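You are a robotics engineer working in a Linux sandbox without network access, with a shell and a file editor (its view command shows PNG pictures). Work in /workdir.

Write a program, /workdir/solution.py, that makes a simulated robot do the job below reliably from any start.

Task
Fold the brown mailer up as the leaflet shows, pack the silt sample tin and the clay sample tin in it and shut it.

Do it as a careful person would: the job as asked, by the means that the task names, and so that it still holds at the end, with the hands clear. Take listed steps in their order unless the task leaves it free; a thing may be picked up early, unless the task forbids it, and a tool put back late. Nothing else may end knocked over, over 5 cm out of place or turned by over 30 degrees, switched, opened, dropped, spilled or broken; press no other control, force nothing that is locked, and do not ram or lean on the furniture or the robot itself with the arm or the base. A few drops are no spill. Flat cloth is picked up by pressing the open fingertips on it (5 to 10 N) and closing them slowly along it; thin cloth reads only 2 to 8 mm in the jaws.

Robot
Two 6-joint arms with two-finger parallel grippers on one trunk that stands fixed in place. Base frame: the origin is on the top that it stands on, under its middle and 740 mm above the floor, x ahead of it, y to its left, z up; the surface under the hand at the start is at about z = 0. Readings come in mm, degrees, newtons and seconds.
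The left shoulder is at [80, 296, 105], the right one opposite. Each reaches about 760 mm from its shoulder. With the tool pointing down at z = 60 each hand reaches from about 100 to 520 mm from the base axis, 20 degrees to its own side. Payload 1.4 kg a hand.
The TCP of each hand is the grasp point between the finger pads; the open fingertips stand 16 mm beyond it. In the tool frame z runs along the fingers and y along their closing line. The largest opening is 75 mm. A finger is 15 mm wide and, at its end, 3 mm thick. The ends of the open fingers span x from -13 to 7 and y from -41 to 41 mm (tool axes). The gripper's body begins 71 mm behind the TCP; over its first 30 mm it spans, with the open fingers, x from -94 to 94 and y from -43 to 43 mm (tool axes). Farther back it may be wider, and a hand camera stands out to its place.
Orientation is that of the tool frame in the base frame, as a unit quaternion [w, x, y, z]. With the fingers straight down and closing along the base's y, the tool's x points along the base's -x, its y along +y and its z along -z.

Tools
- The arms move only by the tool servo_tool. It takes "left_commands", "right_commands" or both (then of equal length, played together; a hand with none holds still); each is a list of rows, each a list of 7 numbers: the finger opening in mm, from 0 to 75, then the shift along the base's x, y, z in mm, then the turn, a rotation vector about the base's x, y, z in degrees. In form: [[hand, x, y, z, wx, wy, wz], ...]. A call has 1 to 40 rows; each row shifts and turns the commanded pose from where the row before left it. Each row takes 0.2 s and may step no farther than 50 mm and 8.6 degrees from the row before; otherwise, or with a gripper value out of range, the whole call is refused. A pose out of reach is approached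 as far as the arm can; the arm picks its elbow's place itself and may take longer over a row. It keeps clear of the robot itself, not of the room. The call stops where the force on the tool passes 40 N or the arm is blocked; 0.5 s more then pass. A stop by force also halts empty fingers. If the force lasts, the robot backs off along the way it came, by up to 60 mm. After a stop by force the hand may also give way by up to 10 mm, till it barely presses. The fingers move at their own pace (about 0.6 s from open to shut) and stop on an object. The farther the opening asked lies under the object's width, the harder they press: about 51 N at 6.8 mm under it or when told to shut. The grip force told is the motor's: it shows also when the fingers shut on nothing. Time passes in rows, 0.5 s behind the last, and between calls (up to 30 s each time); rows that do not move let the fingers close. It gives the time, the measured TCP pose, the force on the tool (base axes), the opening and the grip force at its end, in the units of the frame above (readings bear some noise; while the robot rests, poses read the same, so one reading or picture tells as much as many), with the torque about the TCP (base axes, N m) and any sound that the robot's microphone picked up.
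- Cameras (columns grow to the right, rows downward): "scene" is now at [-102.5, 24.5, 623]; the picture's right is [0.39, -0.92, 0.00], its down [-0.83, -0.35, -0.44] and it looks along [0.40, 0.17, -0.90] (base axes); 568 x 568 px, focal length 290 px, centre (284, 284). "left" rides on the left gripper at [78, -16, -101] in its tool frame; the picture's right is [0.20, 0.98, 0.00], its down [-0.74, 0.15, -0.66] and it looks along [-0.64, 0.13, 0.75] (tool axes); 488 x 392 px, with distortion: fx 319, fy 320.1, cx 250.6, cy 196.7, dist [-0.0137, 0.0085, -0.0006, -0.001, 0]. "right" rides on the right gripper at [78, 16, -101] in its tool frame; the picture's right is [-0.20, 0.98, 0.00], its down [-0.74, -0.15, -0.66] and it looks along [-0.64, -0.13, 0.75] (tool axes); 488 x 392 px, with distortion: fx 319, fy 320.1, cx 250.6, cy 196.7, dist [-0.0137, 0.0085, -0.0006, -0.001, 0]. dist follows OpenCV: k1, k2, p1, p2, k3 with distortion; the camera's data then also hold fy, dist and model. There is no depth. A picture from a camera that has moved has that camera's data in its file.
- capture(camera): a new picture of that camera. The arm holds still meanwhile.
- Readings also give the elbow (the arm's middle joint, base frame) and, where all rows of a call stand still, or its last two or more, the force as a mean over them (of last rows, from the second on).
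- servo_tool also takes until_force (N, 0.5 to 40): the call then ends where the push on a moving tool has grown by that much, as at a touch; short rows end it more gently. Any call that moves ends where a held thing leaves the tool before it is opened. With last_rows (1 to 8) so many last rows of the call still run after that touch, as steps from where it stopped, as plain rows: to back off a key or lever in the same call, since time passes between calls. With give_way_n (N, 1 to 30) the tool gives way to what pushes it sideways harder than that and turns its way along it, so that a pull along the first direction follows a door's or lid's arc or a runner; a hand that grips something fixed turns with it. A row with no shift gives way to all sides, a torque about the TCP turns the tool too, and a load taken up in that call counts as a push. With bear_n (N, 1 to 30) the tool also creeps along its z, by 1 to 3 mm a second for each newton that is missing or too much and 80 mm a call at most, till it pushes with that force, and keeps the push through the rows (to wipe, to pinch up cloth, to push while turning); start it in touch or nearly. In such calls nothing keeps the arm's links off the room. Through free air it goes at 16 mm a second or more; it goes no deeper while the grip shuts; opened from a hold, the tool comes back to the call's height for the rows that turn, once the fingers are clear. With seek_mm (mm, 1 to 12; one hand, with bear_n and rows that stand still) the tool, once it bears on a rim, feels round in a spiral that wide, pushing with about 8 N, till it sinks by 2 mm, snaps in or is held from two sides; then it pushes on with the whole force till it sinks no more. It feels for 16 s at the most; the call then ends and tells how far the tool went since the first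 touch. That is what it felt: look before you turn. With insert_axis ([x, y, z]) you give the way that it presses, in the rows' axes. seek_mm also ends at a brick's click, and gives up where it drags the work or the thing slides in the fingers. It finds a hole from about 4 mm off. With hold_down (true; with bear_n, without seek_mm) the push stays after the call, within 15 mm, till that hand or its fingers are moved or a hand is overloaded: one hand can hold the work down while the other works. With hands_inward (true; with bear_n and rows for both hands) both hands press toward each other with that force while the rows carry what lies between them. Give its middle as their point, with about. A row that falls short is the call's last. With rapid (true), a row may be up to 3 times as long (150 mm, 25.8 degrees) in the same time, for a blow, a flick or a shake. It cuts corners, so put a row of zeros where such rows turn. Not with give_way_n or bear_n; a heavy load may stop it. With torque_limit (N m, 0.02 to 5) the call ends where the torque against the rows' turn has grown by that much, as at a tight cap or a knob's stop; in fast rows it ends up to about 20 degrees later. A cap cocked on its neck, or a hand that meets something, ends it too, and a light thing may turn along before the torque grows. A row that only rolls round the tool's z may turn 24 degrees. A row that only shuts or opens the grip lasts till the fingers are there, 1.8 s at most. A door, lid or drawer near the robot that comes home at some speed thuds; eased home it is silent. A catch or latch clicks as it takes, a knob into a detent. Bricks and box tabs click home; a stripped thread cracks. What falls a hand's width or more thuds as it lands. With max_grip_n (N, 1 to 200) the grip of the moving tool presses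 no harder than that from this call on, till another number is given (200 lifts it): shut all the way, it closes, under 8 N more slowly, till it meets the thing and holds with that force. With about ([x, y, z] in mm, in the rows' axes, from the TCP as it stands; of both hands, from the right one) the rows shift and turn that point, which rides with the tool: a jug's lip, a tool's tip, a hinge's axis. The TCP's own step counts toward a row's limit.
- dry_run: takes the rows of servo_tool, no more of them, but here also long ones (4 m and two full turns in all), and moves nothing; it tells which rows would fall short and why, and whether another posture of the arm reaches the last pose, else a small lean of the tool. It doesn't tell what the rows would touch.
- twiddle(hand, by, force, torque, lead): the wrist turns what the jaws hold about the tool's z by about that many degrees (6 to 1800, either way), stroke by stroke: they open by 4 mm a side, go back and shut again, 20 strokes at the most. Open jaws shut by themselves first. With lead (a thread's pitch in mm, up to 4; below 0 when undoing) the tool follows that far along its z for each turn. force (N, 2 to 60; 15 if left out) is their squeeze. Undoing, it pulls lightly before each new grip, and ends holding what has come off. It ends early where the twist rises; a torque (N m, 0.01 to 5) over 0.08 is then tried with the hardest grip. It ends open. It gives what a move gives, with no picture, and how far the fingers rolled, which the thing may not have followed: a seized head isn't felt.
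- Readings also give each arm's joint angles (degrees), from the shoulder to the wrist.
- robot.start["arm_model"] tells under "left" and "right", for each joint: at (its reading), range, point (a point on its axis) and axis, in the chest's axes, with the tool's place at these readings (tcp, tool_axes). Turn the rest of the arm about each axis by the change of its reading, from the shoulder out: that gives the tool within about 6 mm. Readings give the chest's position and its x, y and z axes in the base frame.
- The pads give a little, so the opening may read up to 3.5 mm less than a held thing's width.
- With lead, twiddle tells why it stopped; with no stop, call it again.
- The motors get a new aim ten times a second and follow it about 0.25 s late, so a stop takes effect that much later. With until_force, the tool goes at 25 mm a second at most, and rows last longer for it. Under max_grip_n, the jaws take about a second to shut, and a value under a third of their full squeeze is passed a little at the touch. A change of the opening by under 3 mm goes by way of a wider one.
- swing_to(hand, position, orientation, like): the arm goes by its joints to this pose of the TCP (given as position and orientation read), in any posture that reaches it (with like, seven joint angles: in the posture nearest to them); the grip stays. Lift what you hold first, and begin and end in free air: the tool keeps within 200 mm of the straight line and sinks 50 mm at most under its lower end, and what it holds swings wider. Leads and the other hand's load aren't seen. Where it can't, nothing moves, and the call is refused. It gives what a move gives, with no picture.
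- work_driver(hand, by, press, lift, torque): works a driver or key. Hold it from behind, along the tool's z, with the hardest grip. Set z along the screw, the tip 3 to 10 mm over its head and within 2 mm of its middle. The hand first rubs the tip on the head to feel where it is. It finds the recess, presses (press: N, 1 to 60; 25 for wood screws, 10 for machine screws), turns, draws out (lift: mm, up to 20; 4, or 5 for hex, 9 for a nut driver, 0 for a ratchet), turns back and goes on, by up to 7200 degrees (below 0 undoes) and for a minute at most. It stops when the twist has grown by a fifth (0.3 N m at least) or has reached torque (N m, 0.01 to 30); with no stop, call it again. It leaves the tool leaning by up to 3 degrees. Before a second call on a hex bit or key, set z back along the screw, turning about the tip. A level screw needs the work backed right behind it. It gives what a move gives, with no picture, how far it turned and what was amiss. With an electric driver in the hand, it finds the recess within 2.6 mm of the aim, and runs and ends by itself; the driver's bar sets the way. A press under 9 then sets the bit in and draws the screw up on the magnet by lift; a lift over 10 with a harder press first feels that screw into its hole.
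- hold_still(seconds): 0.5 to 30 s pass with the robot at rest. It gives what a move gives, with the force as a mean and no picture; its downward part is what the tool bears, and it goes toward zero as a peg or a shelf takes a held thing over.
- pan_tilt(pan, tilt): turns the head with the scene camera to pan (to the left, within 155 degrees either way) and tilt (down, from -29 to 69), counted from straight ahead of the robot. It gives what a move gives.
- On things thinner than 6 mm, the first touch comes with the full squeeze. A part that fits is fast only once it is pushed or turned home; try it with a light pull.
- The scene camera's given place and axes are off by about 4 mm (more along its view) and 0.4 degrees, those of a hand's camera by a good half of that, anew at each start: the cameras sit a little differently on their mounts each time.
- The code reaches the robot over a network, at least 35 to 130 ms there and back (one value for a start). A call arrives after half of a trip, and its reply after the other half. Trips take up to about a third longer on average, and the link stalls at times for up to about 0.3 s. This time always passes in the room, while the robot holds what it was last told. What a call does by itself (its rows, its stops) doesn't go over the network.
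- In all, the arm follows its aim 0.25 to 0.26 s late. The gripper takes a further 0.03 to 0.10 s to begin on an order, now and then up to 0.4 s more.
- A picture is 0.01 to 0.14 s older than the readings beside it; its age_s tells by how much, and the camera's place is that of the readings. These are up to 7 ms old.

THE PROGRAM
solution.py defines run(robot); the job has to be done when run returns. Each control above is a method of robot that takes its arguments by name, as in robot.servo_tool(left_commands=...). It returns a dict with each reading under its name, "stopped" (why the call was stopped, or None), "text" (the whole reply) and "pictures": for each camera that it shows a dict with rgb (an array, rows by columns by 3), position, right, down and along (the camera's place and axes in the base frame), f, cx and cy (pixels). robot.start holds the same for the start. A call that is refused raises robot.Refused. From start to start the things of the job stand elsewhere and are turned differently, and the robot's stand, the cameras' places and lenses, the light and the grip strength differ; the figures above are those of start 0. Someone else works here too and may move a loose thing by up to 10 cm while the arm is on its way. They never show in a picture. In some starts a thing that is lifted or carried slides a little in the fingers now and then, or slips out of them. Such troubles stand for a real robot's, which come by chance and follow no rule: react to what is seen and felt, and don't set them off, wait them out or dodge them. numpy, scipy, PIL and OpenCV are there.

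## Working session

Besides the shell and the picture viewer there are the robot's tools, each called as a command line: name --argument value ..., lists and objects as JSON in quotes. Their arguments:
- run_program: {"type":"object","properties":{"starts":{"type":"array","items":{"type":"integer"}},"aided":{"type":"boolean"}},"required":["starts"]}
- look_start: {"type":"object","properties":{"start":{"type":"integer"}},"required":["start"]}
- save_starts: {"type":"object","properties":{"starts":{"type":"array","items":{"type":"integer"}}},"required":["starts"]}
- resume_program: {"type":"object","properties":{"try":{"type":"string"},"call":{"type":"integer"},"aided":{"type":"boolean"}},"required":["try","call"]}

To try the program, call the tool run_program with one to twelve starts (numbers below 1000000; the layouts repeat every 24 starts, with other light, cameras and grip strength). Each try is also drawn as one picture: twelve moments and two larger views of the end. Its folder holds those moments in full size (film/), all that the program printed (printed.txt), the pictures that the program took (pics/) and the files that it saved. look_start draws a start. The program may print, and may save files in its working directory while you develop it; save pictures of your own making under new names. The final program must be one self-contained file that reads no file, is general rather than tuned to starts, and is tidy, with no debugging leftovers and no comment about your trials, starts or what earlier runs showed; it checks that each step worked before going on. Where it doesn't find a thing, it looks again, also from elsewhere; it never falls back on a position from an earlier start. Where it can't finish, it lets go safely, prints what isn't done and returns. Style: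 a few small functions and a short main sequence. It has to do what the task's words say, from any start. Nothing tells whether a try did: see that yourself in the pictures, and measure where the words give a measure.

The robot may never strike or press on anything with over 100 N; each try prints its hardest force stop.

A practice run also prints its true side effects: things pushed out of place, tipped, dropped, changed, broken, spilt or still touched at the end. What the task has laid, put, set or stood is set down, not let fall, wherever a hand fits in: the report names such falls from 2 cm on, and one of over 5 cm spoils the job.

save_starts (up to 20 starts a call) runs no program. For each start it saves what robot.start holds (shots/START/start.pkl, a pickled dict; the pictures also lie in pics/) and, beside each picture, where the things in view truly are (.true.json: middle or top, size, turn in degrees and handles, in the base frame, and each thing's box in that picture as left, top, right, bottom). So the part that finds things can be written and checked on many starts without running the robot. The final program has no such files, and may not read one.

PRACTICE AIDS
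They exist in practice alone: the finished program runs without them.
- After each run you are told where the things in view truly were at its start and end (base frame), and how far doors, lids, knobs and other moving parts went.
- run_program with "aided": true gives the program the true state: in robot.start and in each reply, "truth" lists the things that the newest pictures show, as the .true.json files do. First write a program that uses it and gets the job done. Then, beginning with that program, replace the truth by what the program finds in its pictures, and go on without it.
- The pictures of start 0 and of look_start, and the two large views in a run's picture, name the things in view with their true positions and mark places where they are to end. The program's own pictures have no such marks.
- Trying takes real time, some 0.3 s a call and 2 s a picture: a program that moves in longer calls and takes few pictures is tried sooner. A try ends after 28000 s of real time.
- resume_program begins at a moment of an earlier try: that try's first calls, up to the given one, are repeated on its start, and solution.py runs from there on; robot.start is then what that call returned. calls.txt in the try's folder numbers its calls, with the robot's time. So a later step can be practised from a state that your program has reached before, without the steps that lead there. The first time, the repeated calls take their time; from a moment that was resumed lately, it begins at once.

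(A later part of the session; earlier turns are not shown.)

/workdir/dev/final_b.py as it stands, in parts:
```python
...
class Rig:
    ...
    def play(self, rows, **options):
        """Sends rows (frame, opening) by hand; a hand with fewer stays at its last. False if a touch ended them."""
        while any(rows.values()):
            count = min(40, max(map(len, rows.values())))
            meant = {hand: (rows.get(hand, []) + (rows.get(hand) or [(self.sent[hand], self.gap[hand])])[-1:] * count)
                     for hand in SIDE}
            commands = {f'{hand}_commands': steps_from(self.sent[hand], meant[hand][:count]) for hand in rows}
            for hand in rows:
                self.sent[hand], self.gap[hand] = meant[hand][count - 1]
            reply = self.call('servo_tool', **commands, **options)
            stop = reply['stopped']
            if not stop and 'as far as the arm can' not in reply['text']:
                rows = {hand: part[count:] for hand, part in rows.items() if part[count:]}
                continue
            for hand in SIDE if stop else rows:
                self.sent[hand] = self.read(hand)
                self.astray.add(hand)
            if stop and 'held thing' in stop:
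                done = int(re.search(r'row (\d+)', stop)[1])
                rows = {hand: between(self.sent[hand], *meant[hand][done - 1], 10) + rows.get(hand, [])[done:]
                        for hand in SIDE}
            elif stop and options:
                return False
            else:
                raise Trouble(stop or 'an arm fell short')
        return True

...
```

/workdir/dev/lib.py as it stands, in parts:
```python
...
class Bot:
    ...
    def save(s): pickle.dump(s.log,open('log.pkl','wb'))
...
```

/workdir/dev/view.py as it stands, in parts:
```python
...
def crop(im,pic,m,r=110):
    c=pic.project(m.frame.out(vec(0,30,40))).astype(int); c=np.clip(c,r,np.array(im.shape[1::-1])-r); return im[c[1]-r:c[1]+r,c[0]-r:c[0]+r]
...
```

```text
truly, parts that move: brown mailer right lid wing turns from 90 (shut) to 0 (open) degrees: 0 at the start, -33 to 44.2 on the way, -4 at the end; brown mailer right back ear turns from 90 (shut) to 0 (open) degrees: 0 at the start, -57.8 to 156.7 on the way, 89.5 at the end; brown mailer tuck flap turns from 90 (shut) to 0 (open) degrees: -0 at the start, -0.1 to 0.1 on the way, 0.1 at the end; brown mailer right inner wall turns from 90 (shut) to 0 (open) degrees: 0 at the start, 0 to 104.2 on the way, 96.6 at the end; brown mailer lid turns from 90 (shut) to 0 (open) degrees: -0 at the start, -5.7 to 12.2 on the way, 0.4 at the end; brown mailer right wall top turns from 90 (shut) to 0 (open) degrees: 0 at the start, 0 to 84.4 on the way, 82.6 at the end; brown mailer right outer wall turns from 90 (shut) to 0 (open) degrees: -0 at the start, -0 to 90.5 on the way, 89.5 at the end; brown mailer back wall turns from 90 (shut) to 0 (open) degrees: -0 at the start, -0 to 156 on the way, 90.4 at the end
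Stopped because a sample tin is not seen. Not done: packing the tins, folding the flap and right wing, folding the left wing, shutting the lid, putting the leaflet back

start 214: the program ran to its end; ended at 1550 s after 853 calls; force stops 0; side effects: none; picture: runs/102_start214/film.png
truly, at the start (base frame, mm): brown mailer middle [232.0, -369.0, 2.0], turned -23.0 degrees; silt sample tin middle [132.0, -67.0, 12.0], turned -123.0 degrees; brown mailer inside top [234.0, -365.0, 3.0], turned -23.0 degrees; clay sample tin middle [582.0, -493.0, 12.0], turned -166.0 degrees; brown mailer front wall middle [200.0, -443.0, 2.0], turned to 0.0 degrees (shut 90.0, open 0.0); brown mailer right front ear middle [300.0, -485.0, 2.0], turned to -0.0 degrees (shut 90.0, open 0.0); brown mailer right outer wall middle [339.0, -415.0, 2.0], turned to -0.0 degrees (shut 90.0, open 0.0); brown mailer left outer wall middle [126.0, -323.0, 2.0], turned to -0.0 degrees (shut 90.0, open 0.0); brown mailer right wall top middle [367.0, -427.0, 2.0], turned to 0.0 degrees (shut 90.0, open 0.0); brown mailer right inner wall middle [395.0, -439.0, 2.0], turned to 0.0 degrees (shut 90.0, open 0.0); brown mailer left inner wall middle [69.0, -298.0, 2.0], turned to 0.0 degrees (shut 90.0, open 0.0); brown mailer back wall middle [264.0, -294.0, 2.0], turned to -0.0 degrees (shut 90.0, open 0.0); brown mailer right back ear middle [363.0, -338.0, 2.0], turned to 0.0 degrees (shut 90.0, open 0.0); brown mailer left back ear middle [164.0, -252.0, 2.0], turned to 0.0 degrees (shut 90.0, open 0.0); mailer leaflet middle [487.0, -66.0, 133.0], turned -45.0 degrees; brown mailer lid middle [296.0, -220.0, 2.0], turned to -0.0 degrees (shut 90.0, open 0.0)
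truly, at the end (base frame, mm): silt sample tin middle [199.0, -76.0, 15.0], turned -40.0 degrees; brown mailer right wall top middle [197.0, -134.0, 57.0], turned to 81.8 degrees (shut 90.0, open 0.0); brown mailer right inner wall middle [197.0, -131.0, 31.0], turned to 97.4 degrees (shut 90.0, open 0.0); brown mailer lid middle [202.0, -49.0, 54.0], turned to 91.1 degrees (shut 90.0, open 0.0); brown mailer left wall top middle [208.0, 36.0, 57.0], turned to 81.4 degrees (shut 90.0, open 0.0); brown mailer left outer wall middle [208.0, 39.0, 29.0], turned to 89.6 degrees (shut 90.0, open 0.0); brown mailer left inner wall middle [207.0, 32.0, 31.0], turned to 97.7 degrees (shut 90.0, open 0.0); brown mailer front wall middle [148.0, -46.0, 29.0], turned to 89.0 degrees (shut 90.0, open 0.0); mailer leaflet middle [612.0, -222.0, 133.0], turned -47.0 degrees
truly, parts that move: brown mailer front wall turns from 90 (shut) to 0 (open) degrees: 0 at the start, -0.1 to 159.1 on the way, 89 at the end; brown mailer right front ear turns from 90 (shut) to 0 (open) degrees: -0 at the start, -72.8 to 150.1 on the way, 89.5 at the end; brown mailer right outer wall turns from 90 (shut) to 0 (open) degrees: -0 at the start, -0 to 90.7 on the way, 89.5 at the end; brown mailer left outer wall turns from 90 (shut) to 0 (open) degrees: -0 at the start, -0.1 to 90.7 on the way, 89.6 at the end; brown mailer right wall top turns from 90 (shut) to 0 (open) degrees: 0 at the start, 0 to 95.4 on the way, 81.8 at the end; brown mailer right inner wall turns from 90 (shut) to 0 (open) degrees: 0 at the start, 0 to 108.7 on the way, 97.4 at the end; brown mailer left inner wall turns from 90 (shut) to 0 (open) degrees: 0 at the start, 0 to 111.5 on the way, 97.7 at the end; brown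 mailer back wall turns from 90 (shut) to 0 (open) degrees: -0 at the start, -0 to 156.2 on the way, 91.4 at the end
Stopped because the leaflet does not slide. Not done: putting the leaflet back

start 201: the program ran to its end; ended at 1466 s after 778 calls; force stops 0; side effects: none; picture: runs/102_start201/film.png
truly, at the start (base frame, mm): brown mailer middle [153.0, 145.0, 2.0], turned 99.0 degrees; silt sample tin middle [54.0, -87.0, 12.0], turned -30.0 degrees; brown mailer inside top [149.0, 145.0, 3.0], turned 99.0 degrees; clay sample tin middle [170.0, 471.0, 12.0], turned 89.0 degrees; brown mailer right front ear middle [215.0, 265.0, 2.0], turned to -0.0 degrees (shut 90.0, open 0.0); brown mailer front wall middle [234.0, 158.0, 2.0], turned to 0.0 degrees (shut 90.0, open 0.0); brown mailer right outer wall middle [135.0, 260.0, 2.0], turned to -0.0 degrees (shut 90.0, open 0.0); brown mailer right wall top middle [130.0, 291.0, 2.0], turned to 0.0 degrees (shut 90.0, open 0.0); brown mailer right inner wall middle [125.0, 320.0, 2.0], turned to 0.0 degrees (shut 90.0, open 0.0); brown mailer left front ear middle [250.0, 51.0, 2.0], turned to -0.0 degrees (shut 90.0, open 0.0); brown mailer left inner wall middle [181.0, -29.0, 2.0], turned to 0.0 degrees (shut 90.0, open 0.0); brown mailer right back ear middle [57.0, 240.0, 2.0], turned to 0.0 degrees (shut 90.0, open 0.0); brown mailer left outer wall middle [172.0, 31.0, 2.0], turned to -0.0 degrees (shut 90.0, open 0.0); brown mailer back wall middle [73.0, 133.0, 2.0], turned to -0.0 degrees (shut 90.0, open 0.0); brown mailer left wall top middle [177.0, 0.0, 2.0], turned to 0.0 degrees (shut 90.0, open 0.0); brown mailer left back ear middle [91.0, 26.0, 2.0], turned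 to 0.0 degrees (shut 90.0, open 0.0)
truly, at the end (base frame, mm): clay sample tin middle [214.0, -75.0, 15.0], turned -155.0 degrees; brown mailer right wall top middle [214.0, -132.0, 57.0], turned to 79.6 degrees (shut 90.0, open 0.0); brown mailer right outer wall middle [214.0, -135.0, 29.0], turned to 89.6 degrees (shut 90.0, open 0.0); brown mailer right inner wall middle [214.0, -128.0, 31.0], turned to 99.5 degrees (shut 90.0, open 0.0); brown mailer lid middle [220.0, -47.0, 54.0], turned to 91.1 degrees (shut 90.0, open 0.0); brown mailer left wall top middle [226.0, 38.0, 57.0], turned to 81.8 degrees (shut 90.0, open 0.0); brown mailer left outer wall middle [226.0, 41.0, 29.0], turned to 89.5 degrees (shut 90.0, open 0.0); brown mailer left inner wall middle [225.0, 34.0, 31.0], turned to 97.4 degrees (shut 90.0, open 0.0); brown mailer front wall middle [166.0, -44.0, 29.0], turned to 89.0 degrees (shut 90.0, open 0.0)
truly, parts that move: brown mailer right front ear turns from 90 (shut) to 0 (open) degrees: -0 at the start, -53.7 to 155.5 on the way, 89.5 at the end; brown mailer front wall turns from 90 (shut) to 0 (open) degrees: 0 at the start, -0.2 to 153.3 on the way, 89 at the end; brown mailer right outer wall turns from 90 (shut) to 0 (open) degrees: -0 at the start, -0.1 to 90.5 on the way, 89.6 at the end; brown mailer right wall top turns from 90 (shut) to 0 (open) degrees: 0 at the start, -0.1 to 81.3 on the way, 79.6 at the end; brown mailer right inner wall turns from 90 (shut) to 0 (open) degrees: 0 at the start, 0 to 111.5 on the way, 99.5 at the end; brown mailer left front ear turns from 90 (shut) to 0 (open) degrees: -0 at the start, -53.7 to 154.5 on the way, 89.5 at the end; brown mailer left inner wall turns from 90 (shut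) to 0 (open) degrees: 0 at the start, 0 to 106.6 on the way, 97.4 at the end; brown mailer right back ear turns from 90 (shut) to 0 (open) degrees: 0 at the start, -56.1 to 145.6 on the way, 89.5 at the end
The mailer is folded, packed and shut.

start 199: the program ran to its end; ended at 1197 s after 626 calls; force stops 0; side effects: none; picture: runs/102_start199/film.png
truly, at the start (base frame, mm): brown mailer middle [148.0, 104.0, 2.0], turned -87.0 degrees; silt sample tin middle [97.0, 475.0, 12.0], turned 119.0 degrees; brown mailer inside top [152.0, 104.0, 3.0], turned -87.0 degrees; clay sample tin middle [288.0, -111.0, 12.0], turned -25.0 degrees; brown mailer left lid wing middle [305.0, 209.0, 2.0], turned to 0.0 degrees (shut 90.0, open 0.0); brown mailer tuck flap middle [385.0, 117.0, 2.0], turned to -0.0 degrees (shut 90.0, open 0.0); brown mailer left back ear middle [222.0, 217.0, 2.0], turned to 0.0 degrees (shut 90.0, open 0.0); mailer leaflet middle [511.0, 92.0, 133.0], turned -92.0 degrees; brown mailer lid middle [309.0, 113.0, 2.0], turned to -0.0 degrees (shut 90.0, open 0.0); brown mailer back wall middle [230.0, 108.0, 2.0], turned to -0.0 degrees (shut 90.0, open 0.0); brown mailer left inner wall middle [139.0, 281.0, 2.0], turned to 0.0 degrees (shut 90.0, open 0.0); brown mailer left wall top middle [140.0, 251.0, 2.0], turned to 0.0 degrees (shut 90.0, open 0.0); brown mailer left outer wall middle [142.0, 220.0, 2.0], turned to -0.0 degrees (shut 90.0, open 0.0); brown mailer right lid wing middle [315.0, 16.0, 2.0], turned to 0.0 degrees (shut 90.0, open 0.0); brown mailer right inner wall middle [157.0, -73.0, 2.0], turned to 0.0 degrees (shut 90.0, open 0.0); brown mailer right back ear middle [234.0, 0.0, 2.0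], turned to 0.0 degrees (shut 90.0, open 0.0)
truly, at the end (base frame, mm): silt sample tin middle [215.0, -72.0, 15.0], turned -105.0 degrees; brown mailer right wall top middle [215.0, -129.0, 57.0], turned to 82.2 degrees (shut 90.0, open 0.0); brown mailer right inner wall middle [215.0, -125.0, 30.0], turned to 97.0 degrees (shut 90.0, open 0.0); brown mailer left wall top middle [227.0, 41.0, 57.0], turned to 82.2 degrees (shut 90.0, open 0.0); brown mailer lid middle [221.0, -44.0, 54.0], turned to 91.1 degrees (shut 90.0, open 0.0); mailer leaflet middle [511.0, 92.0, 133.0], turned -92.0 degrees; brown mailer left inner wall middle [227.0, 38.0, 30.0], turned to 97.0 degrees (shut 90.0, open 0.0); brown mailer front wall middle [167.0, -40.0, 29.0], turned to 89.0 degrees (shut 90.0, open 0.0)
truly, parts that move: brown mailer left lid wing turns from 90 (shut) to 0 (open) degrees: 0 at the start, 0 to 161.9 on the way, 96.1 at the end; brown mailer tuck flap turns from 90 (shut) to 0 (open) degrees: -0 at the start, -0 to 123.1 on the way, 88.4 at the end; brown mailer left back ear turns from 90 (shut) to 0 (open) degrees: 0 at the start, -70.4 to 155.3 on the way, 89.5 at the end; brown mailer lid turns from 90 (shut) to 0 (open) degrees: -0 at the start, -8.7 to 91.2 on the way, 91.1 at the end; brown mailer back wall turns from 90 (shut) to 0 (open) degrees: -0 at the start, -0 to 158 on the way, 91.4 at the end; brown mailer left inner wall turns from 90 (shut) to 0 (open) degrees: 0 at the start, 0 to 103.1 on the way, 97 at the end; brown mailer left wall top turns from 90 (shut) to 0 (open) degrees: 0 at the start, -0.9 to 82.3 on the way, 82.2 at the end; brown mailer left outer wall turns from 90 (shut) to 0 (open) degrees: -0 at the start,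 -0.1 to 90.5 on the way, 89.5 at the end
The mailer is folded, packed and shut.

start 192: the program ran to its end; ended at 2411 s after 1764 calls; force stops 2, the hardest at 51 N; side effects: none; picture: runs/102_start192/film.png
truly, at the start (base frame, mm): brown mailer middle [136.0, 154.0, 2.0], turned -89.0 degrees; silt sample tin middle [117.0, 486.0, 12.0], turned 150.0 degrees; brown mailer inside top [140.0, 154.0, 3.0], turned -89.0 degrees; clay sample tin middle [338.0, -176.0, 12.0], turned 123.0 degrees; brown mailer tuck flap middle [374.0, 158.0, 2.0], turned to -0.0 degrees (shut 90.0, open 0.0); brown mailer left lid wing middle [297.0, 253.0, 2.0], turned to 0.0 degrees (shut 90.0, open 0.0); brown mailer lid middle [298.0, 156.0, 2.0], turned to -0.0 degrees (shut 90.0, open 0.0); mailer leaflet middle [517.0, 105.0, 133.0], turned -81.0 degrees; brown mailer left back ear middle [215.0, 263.0, 2.0], turned to 0.0 degrees (shut 90.0, open 0.0); brown mailer back wall middle [218.0, 155.0, 2.0], turned to -0.0 degrees (shut 90.0, open 0.0); brown mailer right lid wing middle [300.0, 59.0, 2.0], turned to 0.0 degrees (shut 90.0, open 0.0); brown mailer right back ear middle [218.0, 46.0, 2.0], turned to 0.0 degrees (shut 90.0, open 0.0); brown mailer left outer wall middle [134.0, 270.0, 2.0], turned to -0.0 degrees (shut 90.0, open 0.0); brown mailer left inner wall middle [133.0, 331.0, 2.0], turned to 0.0 degrees (shut 90.0, open 0.0); brown mailer right outer wall middle [138.0, 38.0, 2.0], turned to -0.0 degrees (shut 90.0, open 0.0); brown mailer right wall top middle [139.0, 7.0, 2.0], turned to 0.0 degrees (shut 90.0, open 0.0)
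truly, at the end (base frame, mm): brown mailer middle [295.0, 112.0, 2.0], turned -131.0 degrees; brown mailer inside top [298.0, 110.0, 3.0], turned -131.0 degrees; clay sample tin middle [216.0, 31.0, 12.0], turned -112.0 degrees; brown mailer left lid wing middle [402.0, 148.0, 110.0], turned to 0.2 degrees (shut 90.0, open 0.0); brown mailer tuck flap middle [340.0, 73.0, 185.0], turned to 0.1 degrees (shut 90.0, open 0.0); brown mailer left wall top middle [351.0, 177.0, 57.0], turned to 82.0 degrees (shut 90.0, open 0.0); brown mailer lid middle [338.0, 75.0, 109.0], turned to 0.1 degrees (shut 90.0, open 0.0); brown mailer left inner wall middle [349.0, 174.0, 30.0], turned to 97.2 degrees (shut 90.0, open 0.0); brown mailer front wall middle [255.0, 148.0, 29.0], turned to 90.6 degrees (shut 90.0, open 0.0); brown mailer back wall middle [336.0, 76.0, 29.0], turned to 88.2 degrees (shut 90.0, open 0.0); brown mailer right wall top middle [239.0, 48.0, 57.0], turned to 90.7 degrees (shut 90.0, open 0.0); brown mailer right lid wing middle [275.0, 1.0, 110.0], turned to -3.6 degrees (shut 90.0, open 0.0); brown mailer right front ear middle [217.0, 68.0, 27.0], turned to 89.9 degrees (shut 90.0, open 0.0); mailer leaflet middle [517.0, 105.0, 133.0], turned -81.0 degrees; brown mailer right inner wall middle [242.0, 51.0, 29.0], turned to 88.6 degrees (shut 90.0, open 0.0); brown mailer right outer wall middle [237.0, 46.0, 29.0], turned to 89.5 degrees (shut 90.0, open 0.0)
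truly, parts that move: brown mailer tuck flap turns from 90 (shut) to 0 (open) degrees: -0 at the start, -0 to 0.1 on the way, 0.1 at the end; brown mailer left lid wing turns from 90 (shut) to 0 (open) degrees: 0 at the start, 0 to 0.3 on the way, 0.2 at the end; brown mailer lid turns from 90 (shut) to 0 (open) degrees: -0 at the start, -1.4 to 13.8 on the way, 0.1 at the end; brown mailer left back ear turns from 90 (shut) to 0 (open) degrees: 0 at the start, -47.8 to 159.6 on the way, 89.5 at the end; brown mailer back wall turns from 90 (shut) to 0 (open) degrees: -0 at the start, -0 to 153 on the way, 88.2 at the end; brown mailer right lid wing turns from 90 (shut) to 0 (open) degrees: 0 at the start, -33.4 to 45.5 on the way, -3.6 at the end; brown mailer right back ear turns from 90 (shut) to 0 (open) degrees: 0 at the start, -47.8 to 148.6 on the way, 89.4 at the end; brown mailer left outer wall turns from 90 (shut) to 0 (open) degrees: -0 at the start, -0.1 to 90.6 on the way, 89.5 at the end
Stopped because a sample tin does not stay in the fingers. Not done: packing the tins, folding the flap and right wing, folding the left wing, shutting the lid, putting the leaflet back

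start 200: the program ran to its end; ended at 1395 s after 745 calls; force stops 0; side effects: none; picture: runs/102_start200/film.png
truly, at the start (base frame, mm): brown mailer middle [150.0, 152.0, 2.0], turned 84.0 degrees; silt sample tin middle [86.0, -136.0, 12.0], turned 38.0 degrees; brown mailer inside top [147.0, 152.0, 3.0], turned 84.0 degrees; clay sample tin middle [164.0, 529.0, 12.0], turned 160.0 degrees; brown mailer right front ear middle [242.0, 251.0, 2.0], turned to -0.0 degrees (shut 90.0, open 0.0); brown mailer front wall middle [231.0, 143.0, 2.0], turned to 0.0 degrees (shut 90.0, open 0.0); brown mailer right inner wall middle [170.0, 328.0, 2.0], turned to 0.0 degrees (shut 90.0, open 0.0); brown mailer right wall top middle [167.0, 298.0, 2.0], turned to 0.0 degrees (shut 90.0, open 0.0); brown mailer right outer wall middle [163.0, 267.0, 2.0], turned to -0.0 degrees (shut 90.0, open 0.0); brown mailer right back ear middle [83.0, 269.0, 2.0], turned to 0.0 degrees (shut 90.0, open 0.0); brown mailer left front ear middle [218.0, 35.0, 2.0], turned to -0.0 degrees (shut 90.0, open 0.0); brown mailer back wall middle [69.0, 161.0, 2.0], turned to -0.0 degrees (shut 90.0, open 0.0); brown mailer left outer wall middle [138.0, 37.0, 2.0], turned to -0.0 degrees (shut 90.0, open 0.0); brown mailer left inner wall middle [131.0, -24.0, 2.0], turned to 0.0 degrees (shut 90.0, open 0.0); brown mailer left wall top middle [134.0, 6.0, 2.0], turned to 0.0 degrees (shut 90.0, open 0.0); brown mailer right lid wing middle [0.0, 266.0, 2.0], turned to 0.0 degrees (shut 90.0, open 0.0)
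truly, at the end (base frame, mm): clay sample tin middle [208.0, -72.0, 15.0], turned 116.0 degrees; brown mailer right wall top middle [208.0, -133.0, 57.0], turned to 80.6 degrees (shut 90.0, open 0.0); brown mailer right outer wall middle [208.0, -136.0, 29.0], turned to 89.6 degrees (shut 90.0, open 0.0); brown mailer right inner wall middle [208.0, -129.0, 31.0], turned to 98.6 degrees (shut 90.0, open 0.0); brown mailer lid middle [213.0, -48.0, 54.0], turned to 91.1 degrees (shut 90.0, open 0.0); brown mailer left wall top middle [218.0, 37.0, 57.0], turned to 82.4 degrees (shut 90.0, open 0.0); brown mailer left outer wall middle [218.0, 41.0, 29.0], turned to 89.5 degrees (shut 90.0, open 0.0); brown mailer left inner wall middle [218.0, 34.0, 30.0], turned to 96.8 degrees (shut 90.0, open 0.0); brown mailer front wall middle [159.0, -45.0, 29.0], turned to 89.0 degrees (shut 90.0, open 0.0)
truly, parts that move: brown mailer right front ear turns from 90 (shut) to 0 (open) degrees: -0 at the start, -69.3 to 155.7 on the way, 89.5 at the end; brown mailer front wall turns from 90 (shut) to 0 (open) degrees: 0 at the start, 0 to 158.1 on the way, 89 at the end; brown mailer right inner wall turns from 90 (shut) to 0 (open) degrees: 0 at the start, 0 to 111.1 on the way, 98.6 at the end; brown mailer right wall top turns from 90 (shut) to 0 (open) degrees: 0 at the start, -0.1 to 86.1 on the way, 80.6 at the end; brown mailer right outer wall turns from 90 (shut) to 0 (open) degrees: -0 at the start, -0 to 90.5 on the way, 89.6 at the end; brown mailer right back ear turns from 90 (shut) to 0 (open) degrees: 0 at the start, -59.6 to 154.5 on the way, 89.5 at the end; brown mailer left front ear turns from 90 (shut) to 0 (open) degrees: -0 at the start, -69.3 to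 148.9 on the way, 89.5 at the end; brown mailer back wall turns from 90 (shut) to 0 (open) degrees: -0 at the start, -0 to 156.5 on the way, 91.4 at the end
The mailer is folded, packed and shut.

start 197: the program ran to its end; ended at 1285 s after 644 calls; force stops 0; side effects: none; picture: runs/102_start197/film.png
truly, at the start (base frame, mm): brown mailer middle [248.0, -348.0, 2.0], turned -75.0 degrees; silt sample tin middle [40.0, 87.0, 12.0], turned 22.0 degrees; brown mailer inside top [251.0, -347.0, 3.0], turned -75.0 degrees; clay sample tin middle [434.0, -499.0, 12.0], turned -161.0 degrees; brown mailer right front ear middle [198.0, -473.0, 2.0], turned to -0.0 degrees (shut 90.0, open 0.0); brown mailer right wall top middle [286.0, -490.0, 2.0], turned to 0.0 degrees (shut 90.0, open 0.0); brown mailer right inner wall middle [293.0, -519.0, 2.0], turned to 0.0 degrees (shut 90.0, open 0.0); brown mailer right outer wall middle [278.0, -460.0, 2.0], turned to -0.0 degrees (shut 90.0, open 0.0); brown mailer front wall middle [169.0, -369.0, 2.0], turned to 0.0 degrees (shut 90.0, open 0.0); brown mailer right back ear middle [353.0, -432.0, 2.0], turned to 0.0 degrees (shut 90.0, open 0.0); brown mailer back wall middle [326.0, -327.0, 2.0], turned to -0.0 degrees (shut 90.0, open 0.0); brown mailer left front ear middle [142.0, -264.0, 2.0], turned to -0.0 degrees (shut 90.0, open 0.0); brown mailer right lid wing middle [429.0, -400.0, 2.0], turned to 0.0 degrees (shut 90.0, open 0.0); brown mailer left outer wall middle [218.0, -236.0, 2.0], turned to -0.0 degrees (shut 90.0, open 0.0); mailer leaflet middle [543.0, -94.0, 133.0], turned -51.0 degrees; brown mailer left wall top middle [210.0, -206.0, 2.0], turned to 0.0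 degrees (shut 90.0, open 0.0)
truly, at the end (base frame, mm): silt sample tin middle [196.0, -73.0, 15.0], turned -61.0 degrees; brown mailer right wall top middle [194.0, -128.0, 57.0], turned to 80.4 degrees (shut 90.0, open 0.0); brown mailer right inner wall middle [194.0, -125.0, 31.0], turned to 98.8 degrees (shut 90.0, open 0.0); brown mailer left wall top middle [204.0, 42.0, 57.0], turned to 81.3 degrees (shut 90.0, open 0.0); brown mailer lid middle [199.0, -43.0, 54.0], turned to 91.1 degrees (shut 90.0, open 0.0); brown mailer left outer wall middle [204.0, 45.0, 29.0], turned to 89.6 degrees (shut 90.0, open 0.0); brown mailer left inner wall middle [204.0, 38.0, 31.0], turned to 97.9 degrees (shut 90.0, open 0.0); mailer leaflet middle [543.0, -103.0, 133.0], turned -52.0 degrees; brown mailer front wall middle [145.0, -40.0, 29.0], turned to 89.0 degrees (shut 90.0, open 0.0)
truly, parts that move: brown mailer right front ear turns from 90 (shut) to 0 (open) degrees: -0 at the start, -66.5 to 156.8 on the way, 89.5 at the end; brown mailer right wall top turns from 90 (shut) to 0 (open) degrees: 0 at the start, 0 to 82.9 on the way, 80.4 at the end; brown mailer right inner wall turns from 90 (shut) to 0 (open) degrees: 0 at the start, 0 to 109.2 on the way, 98.8 at the end; brown mailer right outer wall turns from 90 (shut) to 0 (open) degrees: -0 at the start, -0.1 to 90.5 on the way, 89.6 at the end; brown mailer front wall turns from 90 (shut) to 0 (open) degrees: 0 at the start, 0 to 157.2 on the way, 89 at the end; brown mailer right back ear turns from 90 (shut) to 0 (open) degrees: 0 at the start, -52.2 to 153.6 on the way, 89.5 at the end; brown mailer back wall turns from 90 (shut) to 0 (open) degrees: -0 at the start, -0 to 154.3 on the way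, 91.4 at the end; brown mailer left front ear turns from 90 (shut) to 0 (open) degrees: -0 at the start, -66.5 to 159.7 on the way, 89.5 at the end
The mailer is folded, packed and shut.

start 210: the program ran to its end; ended at 1213 s after 647 calls; force stops 0; side effects: none; picture: runs/102_start210/film.png
truly, at the start (base frame, mm): brown mailer middle [149.0, 2.0, 2.0], turned -61.0 degrees; silt sample tin middle [273.0, 283.0, 12.0], turned -64.0 degrees; brown mailer inside top [152.0, 4.0, 3.0], turned -61.0 degrees; clay sample tin middle [274.0, -199.0, 12.0], turned -17.0 degrees; brown mailer tuck flap middle [357.0, 117.0, 2.0], turned to -0.0 degrees (shut 90.0, open 0.0); brown mailer left lid wing middle [244.0, 165.0, 2.0], turned to 0.0 degrees (shut 90.0, open 0.0); brown mailer right inner wall middle [234.0, -153.0, 2.0], turned to 0.0 degrees (shut 90.0, open 0.0); brown mailer lid middle [290.0, 80.0, 2.0], turned to -0.0 degrees (shut 90.0, open 0.0); brown mailer right wall top middle [220.0, -126.0, 2.0], turned to 0.0 degrees (shut 90.0, open 0.0); mailer leaflet middle [522.0, 22.0, 133.0], turned -93.0 degrees; brown mailer right back ear middle [271.0, -54.0, 2.0], turned to 0.0 degrees (shut 90.0, open 0.0); brown mailer right outer wall middle [205.0, -99.0, 2.0], turned to -0.0 degrees (shut 90.0, open 0.0); brown mailer left back ear middle [167.0, 136.0, 2.0], turned to 0.0 degrees (shut 90.0, open 0.0); brown mailer right lid wing middle [338.0, -5.0, 2.0], turned to 0.0 degrees (shut 90.0, open 0.0); brown mailer back wall middle [220.0, 42.0, 2.0], turned to -0.0 degrees (shut 90.0, open 0.0); brown mailer right front ear middle [131.0, -131.0, 2.0], turned to -0.0 degrees (shut 90.0, open 0.0)
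truly, at the end (base frame, mm): silt sample tin middle [210.0, -71.0, 15.0], turned -38.0 degrees; brown mailer right wall top middle [209.0, -131.0, 57.0], turned to 80.5 degrees (shut 90.0, open 0.0); brown mailer right outer wall middle [209.0, -134.0, 29.0], turned to 89.6 degrees (shut 90.0, open 0.0); brown mailer right inner wall middle [210.0, -127.0, 31.0], turned to 98.7 degrees (shut 90.0, open 0.0); brown mailer lid middle [214.0, -46.0, 54.0], turned to 91.1 degrees (shut 90.0, open 0.0); brown mailer left wall top middle [218.0, 40.0, 57.0], turned to 80.9 degrees (shut 90.0, open 0.0); brown mailer back wall middle [267.0, -48.0, 29.0], turned to 91.4 degrees (shut 90.0, open 0.0); brown mailer left outer wall middle [218.0, 43.0, 29.0], turned to 89.6 degrees (shut 90.0, open 0.0); brown mailer left inner wall middle [217.0, 36.0, 31.0], turned to 98.3 degrees (shut 90.0, open 0.0); brown mailer front wall middle [159.0, -43.0, 29.0], turned to 89.0 degrees (shut 90.0, open 0.0); mailer leaflet middle [522.0, 22.0, 133.0], turned -93.0 degrees
truly, parts that move: brown mailer tuck flap turns from 90 (shut) to 0 (open) degrees: -0 at the start, -1.2 to 111.5 on the way, 88.4 at the end; brown mailer left lid wing turns from 90 (shut) to 0 (open) degrees: 0 at the start, 0 to 163.6 on the way, 96 at the end; brown mailer right inner wall turns from 90 (shut) to 0 (open) degrees: 0 at the start, 0 to 110.9 on the way, 98.7 at the end; brown mailer lid turns from 90 (shut) to 0 (open) degrees: -0 at the start, -3.3 to 91.1 on the way, 91.1 at the end; brown mailer right wall top turns from 90 (shut) to 0 (open) degrees: 0 at the start, -0.1 to 90.4 on the way, 80.5 at the end; brown mailer right back ear turns from 90 (shut) to 0 (open) degrees: 0 at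 the start, -35.5 to 152.5 on the way, 89.4 at the end; brown mailer right outer wall turns from 90 (shut) to 0 (open) degrees: -0 at the start, -0.1 to 90.5 on the way, 89.6 at the end; brown mailer left back ear turns from 90 (shut) to 0 (open) degrees: 0 at the start, -35.5 to 156.4 on the way, 89.5 at the end
The mailer is folded, packed and shut.

start 212: the program ran to its end; ended at 1325 s after 693 calls; force stops 0; side effects: none; picture: runs/102_start212/film.png
truly, at the start (base frame, mm): brown mailer middle [140.0, 89.0, 2.0], turned -111.0 degrees; silt sample tin middle [301.0, 538.0, 12.0], turned 54.0 degrees; brown mailer inside top [144.0, 87.0, 3.0], turned -111.0 degrees; clay sample tin middle [114.0, -144.0, 12.0], turned -12.0 degrees; brown mailer right lid wing middle [257.0, -59.0, 2.0], turned to 0.0 degrees (shut 90.0, open 0.0); brown mailer tuck flap middle [362.0, 5.0, 2.0], turned to -0.0 degrees (shut 90.0, open 0.0); brown mailer left inner wall middle [203.0, 254.0, 2.0], turned to 0.0 degrees (shut 90.0, open 0.0); brown mailer left wall top middle [192.0, 226.0, 2.0], turned to 0.0 degrees (shut 90.0, open 0.0); brown mailer right back ear middle [176.0, -41.0, 2.0], turned to 0.0 degrees (shut 90.0, open 0.0); brown mailer left front ear middle [103.0, 219.0, 2.0], turned to -0.0 degrees (shut 90.0, open 0.0); brown mailer lid middle [291.0, 32.0, 2.0], turned to -0.0 degrees (shut 90.0, open 0.0); brown mailer left outer wall middle [181.0, 197.0, 2.0], turned to -0.0 degrees (shut 90.0, open 0.0); mailer leaflet middle [514.0, 83.0, 133.0], turned -84.0 degrees; brown mailer right inner wall middle [77.0, -77.0, 2.0], turned to 0.0 degrees (shut 90.0, open 0.0); brown mailer right wall top middle [88.0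, -49.0, 2.0], turned to 0.0 degrees (shut 90.0, open 0.0); brown mailer back wall middle [216.0, 60.0, 2.0], turned to -0.0 degrees (shut 90.0, open 0.0)
truly, at the end (base frame, mm): silt sample tin middle [203.0, -66.0, 15.0], turned 107.0 degrees; brown mailer right wall top middle [202.0, -125.0, 57.0], turned to 80.7 degrees (shut 90.0, open 0.0); brown mailer right inner wall middle [203.0, -121.0, 31.0], turned to 98.4 degrees (shut 90.0, open 0.0); brown mailer left wall top middle [213.0, 45.0, 57.0], turned to 81.7 degrees (shut 90.0, open 0.0); brown mailer lid middle [208.0, -40.0, 54.0], turned to 91.1 degrees (shut 90.0, open 0.0); mailer leaflet middle [514.0, 83.0, 133.0], turned -84.0 degrees; brown mailer left outer wall middle [214.0, 48.0, 29.0], turned to 89.5 degrees (shut 90.0, open 0.0); brown mailer left inner wall middle [213.0, 41.0, 31.0], turned to 97.4 degrees (shut 90.0, open 0.0); brown mailer front wall middle [154.0, -37.0, 29.0], turned to 89.0 degrees (shut 90.0, open 0.0)
truly, parts that move: brown mailer right lid wing turns from 90 (shut) to 0 (open) degrees: 0 at the start, -34.3 to 162.3 on the way, 94.7 at the end; brown mailer tuck flap turns from 90 (shut) to 0 (open) degrees: -0 at the start, -0 to 126.2 on the way, 88.4 at the end; brown mailer left inner wall turns from 90 (shut) to 0 (open) degrees: 0 at the start, 0 to 110.5 on the way, 97.4 at the end; brown mailer left wall top turns from 90 (shut) to 0 (open) degrees: 0 at the start, -0.9 to 83.2 on the way, 81.7 at the end; brown mailer right back ear turns from 90 (shut) to 0 (open) degrees: 0 at the start, -69 to 159 on the way, 89.5 at the end; brown mailer left front ear turns from 90 (shut) to 0 (open) degrees: -0 at the start, -73.5 to 168.3 on the way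, 89.5 at the end; brown mailer lid turns from 90 (shut) to 0 (open) degrees: -0 at the start, -9 to 91.2 on the way, 91.1 at the end; brown mailer left outer wall turns from 90 (shut) to 0 (open) degrees: -0 at the start, -0.1 to 90.7 on the way, 89.5 at the end
The mailer is folded, packed and shut.

start 215: the program ran to its end; ended at 1146 s after 619 calls; force stops 0; side effects: none; picture: runs/102_start215/film.png
truly, at the start (base frame, mm): brown mailer middle [136.0, 99.0, 2.0], turned -102.0 degrees; silt sample tin middle [292.0, 365.0, 12.0], turned -5.0 degrees; brown mailer inside top [140.0, 98.0, 3.0], turned -102.0 degrees; clay sample tin middle [12.0, -140.0, 12.0], turned -93.0 degrees; brown mailer left lid wing middle [314.0, 161.0, 2.0], turned to 0.0 degrees (shut 90.0, open 0.0); brown mailer left back ear middle [236.0, 189.0, 2.0], turned to 0.0 degrees (shut 90.0, open 0.0); brown mailer left inner wall middle [172.0, 272.0, 2.0], turned to 0.0 degrees (shut 90.0, open 0.0); brown mailer left wall top middle [166.0, 242.0, 2.0], turned to 0.0 degrees (shut 90.0, open 0.0); brown mailer tuck flap middle [369.0, 50.0, 2.0], turned to -0.0 degrees (shut 90.0, open 0.0); brown mailer left outer wall middle [159.0, 212.0, 2.0], turned to -0.0 degrees (shut 90.0, open 0.0); mailer leaflet middle [517.0, 41.0, 133.0], turned -90.0 degrees; brown mailer lid middle [294.0, 66.0, 2.0], turned to -0.0 degrees (shut 90.0, open 0.0); brown mailer back wall middle [216.0, 82.0, 2.0], turned to -0.0 degrees (shut 90.0, open 0.0); brown mailer right lid wing middle [275.0, -29.0, 2.0], turned to 0.0 degrees (shut 90.0, open 0.0); brown mailer left front ear middle [79.0, 221.0, 2.0], turned to -0.0 degrees (shut 90.0, open 0.0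); brown mailer right back ear middle [192.0, -24.0, 2.0], turned to 0.0 degrees (shut 90.0, open 0.0)
truly, at the end (base frame, mm): brown mailer middle [216.0, -46.0, 2.0], turned -93.0 degrees; silt sample tin middle [212.0, -76.0, 15.0], turned 2.0 degrees; brown mailer right wall top middle [211.0, -132.0, 57.0], turned to 79.6 degrees (shut 90.0, open 0.0); brown mailer right outer wall middle [211.0, -135.0, 29.0], turned to 89.6 degrees (shut 90.0, open 0.0); brown mailer right inner wall middle [211.0, -128.0, 31.0], turned to 99.5 degrees (shut 90.0, open 0.0); brown mailer lid middle [216.0, -46.0, 54.0], turned to 91.1 degrees (shut 90.0, open 0.0); brown mailer left wall top middle [221.0, 39.0, 57.0], turned to 80.5 degrees (shut 90.0, open 0.0); brown mailer left outer wall middle [221.0, 42.0, 29.0], turned to 89.6 degrees (shut 90.0, open 0.0); brown mailer left inner wall middle [221.0, 35.0, 31.0], turned to 98.7 degrees (shut 90.0, open 0.0); brown mailer front wall middle [161.0, -43.0, 29.0], turned to 89.0 degrees (shut 90.0, open 0.0); mailer leaflet middle [517.0, 41.0, 133.0], turned -90.0 degrees
truly, parts that move: brown mailer left lid wing turns from 90 (shut) to 0 (open) degrees: 0 at the start, 0 to 163.4 on the way, 96.9 at the end; brown mailer left back ear turns from 90 (shut) to 0 (open) degrees: 0 at the start, -59 to 156.4 on the way, 89.5 at the end; brown mailer left inner wall turns from 90 (shut) to 0 (open) degrees: 0 at the start, 0 to 110.4 on the way, 98.7 at the end; brown mailer left wall top turns from 90 (shut) to 0 (open) degrees: 0 at the start, -0.9 to 82.8 on the way, 80.5 at the end; brown mailer tuck flap turns from 90 (shut) to 0 (open) degrees: -0 at the start, -0.4 to 111.4 on the way, 88.4 at the end;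 brown mailer left outer wall turns from 90 (shut) to 0 (open) degrees: -0 at the start, -0.1 to 90.6 on the way, 89.6 at the end; brown mailer lid turns from 90 (shut) to 0 (open) degrees: -0 at the start, -5.7 to 91.2 on the way, 91.1 at the end; brown mailer back wall turns from 90 (shut) to 0 (open) degrees: -0 at the start, -0 to 156.3 on the way, 91.4 at the end
The mailer is folded, packed and shut.
```

```bash
cd /workdir/dev; cat > pm.py <<'E'
import sys,glob
from PIL import Image, ImageDraw
# pm.py run first last cam crop out
run,a,b,cam,out=sys.argv[1],int(sys.argv[2]),int(sys.argv[3]),sys.argv[4],sys.argv[5]
box=eval(sys.argv[6]) if len(sys.argv)>6 else None
names=[n for n in sorted(glob.glob(f'/workdir/runs/{run}/pics/*.png'),key=lambda n:int(n.split('/')[-1].split('_')[0])) if a<=int(n.split('/')[-1].split('_')[0])<=b and any(c in n for c in cam.split(','))][:42]
w,h=(270,210)
W=Image.new('RGB',(7*w,-(-len(names)//7)*h))
for i,n in enumerate(names):
    im=Image.open(n)
    if box and 'scene' in n: im=im.crop(box)
    im=im.resize((w,h),Image.LANCZOS); ImageDraw.Draw(im).text((3,3),n.split('/')[-1][:-4],fill='yellow'); W.paste(im,(i%7*w,i//7*h))
W.save(out)
E
cd ../runs; for r in 204 205; do echo; echo $r; grep -n hold_still 102_start$r/calls.txt | awk '{printf "%s ",$1}' | sed 's/[0-9]*://g'; echo; ls 102_start$r/pics | grep scene.png | cut -d_ -f1 | tail -70| tr '\n' ' '; done
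```

```text
204
240 266 322 355 382 388 401 429 438 466 475 497 515 533 551 569 
311 314 324 335 344 356 359 362 366 369 379 390 393 396 399 405 408 414 418 421 423 426 436 437 440 443 446 452 455 461 464 470 473 480 483 486 489 492 498 501 505 508 510 516 517 520 523 530 531 535 538 541 548 549 553 556 559 566 567 571 574 577 584 585 589 592 595 602 603 607 
205
346 406 440 467 473 486 514 520 542 
338 341 350 362 371 381 384 387 395 398 411 423 432 444 447 450 454 457 468 478 481 484 487 493 496 502 506 509 511 514 524 525 528 531 534 540 543 549 553 556 558 564 565 568 571 578 579 582 587 598 601 602 605 610 621 624 625 628 633 644 647 648 651 656 667 670 671 674 679 690 
```

```bash
cd /workdir/dev; python3 pm.py 102_start204 390 520 scene /tmp/a.png "(214,170,394,310)"; python3 pm.py 102_start205 475 700 scene /tmp/b.png "(214,170,394,310)"; tail -125 ../runs/102_start205/calls.txt | tr '\n' ';' | sed 's/servo_tool/S/g; s/capture/C/g; s/dry_run/D/g; s/ s / /g'
```

```text
535 1122.9 D;536 1128.2 S;537 1128.3 C;538 1131.3 S;539 1133.0 S;540 1133.2 C;541 1137.6 S;542 1143.2 hold_still;543 1146.7 S;544 1149.4 S;545 1150.0 D;546 1154.2 S;547 1154.4 C;548 1154.7 C;549 1156.8 D;550 1160.5 S;551 1160.6 C;552 1163.6 S;553 1165.1 S;554 1165.3 D;555 1166.1 S;556 1166.3 C;557 1173.3 S;558 1177.4 S;559 1178.3 S;560 1181.2 S;561 1190.6 D;562 1195.7 S;563 1196.6 swing_to;564 1196.8 D;565 1198.8 S;566 1199.7 swing_to;567 1199.8 C;568 1200.2 D;569 1201.8 S;570 1202.0 C;571 1202.3 C;572 1204.3 D;573 1209.0 S;574 1209.1 C;575 1212.2 S;576 1213.6 S;577 1213.8 D;578 1214.6 S;579 1214.8 C;580 1218.4 S;581 1221.5 S;582 1222.3 S;583 1225.2 S;584 1237.9 D;585 1244.8 S;586 1245.7 swing_to;587 1245.8 D;588 1247.9 S;589 1248.7 swing_to;590 1248.9 C;591 1249.2 D;592 1251.2 S;593 1251.3 C;594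 1251.6 C;595 1254.0 D;596 1258.0 S;597 1258.2 C;598 1261.2 S;599 1262.6 S;600 1262.8 D;601 1263.7 S;602 1263.8 C;603 1267.5 S;604 1270.1 S;605 1271.0 S;606 1273.6 S;607 1285.4 D;608 1292.0 S;609 1292.9 swing_to;610 1293.1 D;611 1295.2 S;612 1296.1 swing_to;613 1296.2 C;614 1296.5 D;615 1298.4 S;616 1298.5 C;617 1298.8 C;618 1299.9 D;619 1304.4 S;620 1304.5 C;621 1307.5 S;622 1309.0 S;623 1309.2 D;624 1310.0 S;625 1310.2 C;626 1313.6 S;627 1316.5 S;628 1317.3 S;629 1320.0 S;630 1330.5 D;631 1338.2 S;632 1339.1 swing_to;633 1339.3 D;634 1341.5 S;635 1342.4 swing_to;636 1342.5 C;637 1342.9 D;638 1344.7 S;639 1344.9 C;640 1345.2 C;641 1346.8 D;642 1351.7 S;643 1351.8 C;644 1354.8 S;645 1356.3 S;646 1356.5 D;647 1357.3 S;648 1357.5 C;649 1360.9 S;650 1363.8 S;651 1364.6 S;652 1367.3 S;653 1379.3 D;654 1386.5 S;655 1387.4 swing_to;656 1387.5 D;657 1389.6 S;658 1390.5 swing_to;659 1390.6 C;
```

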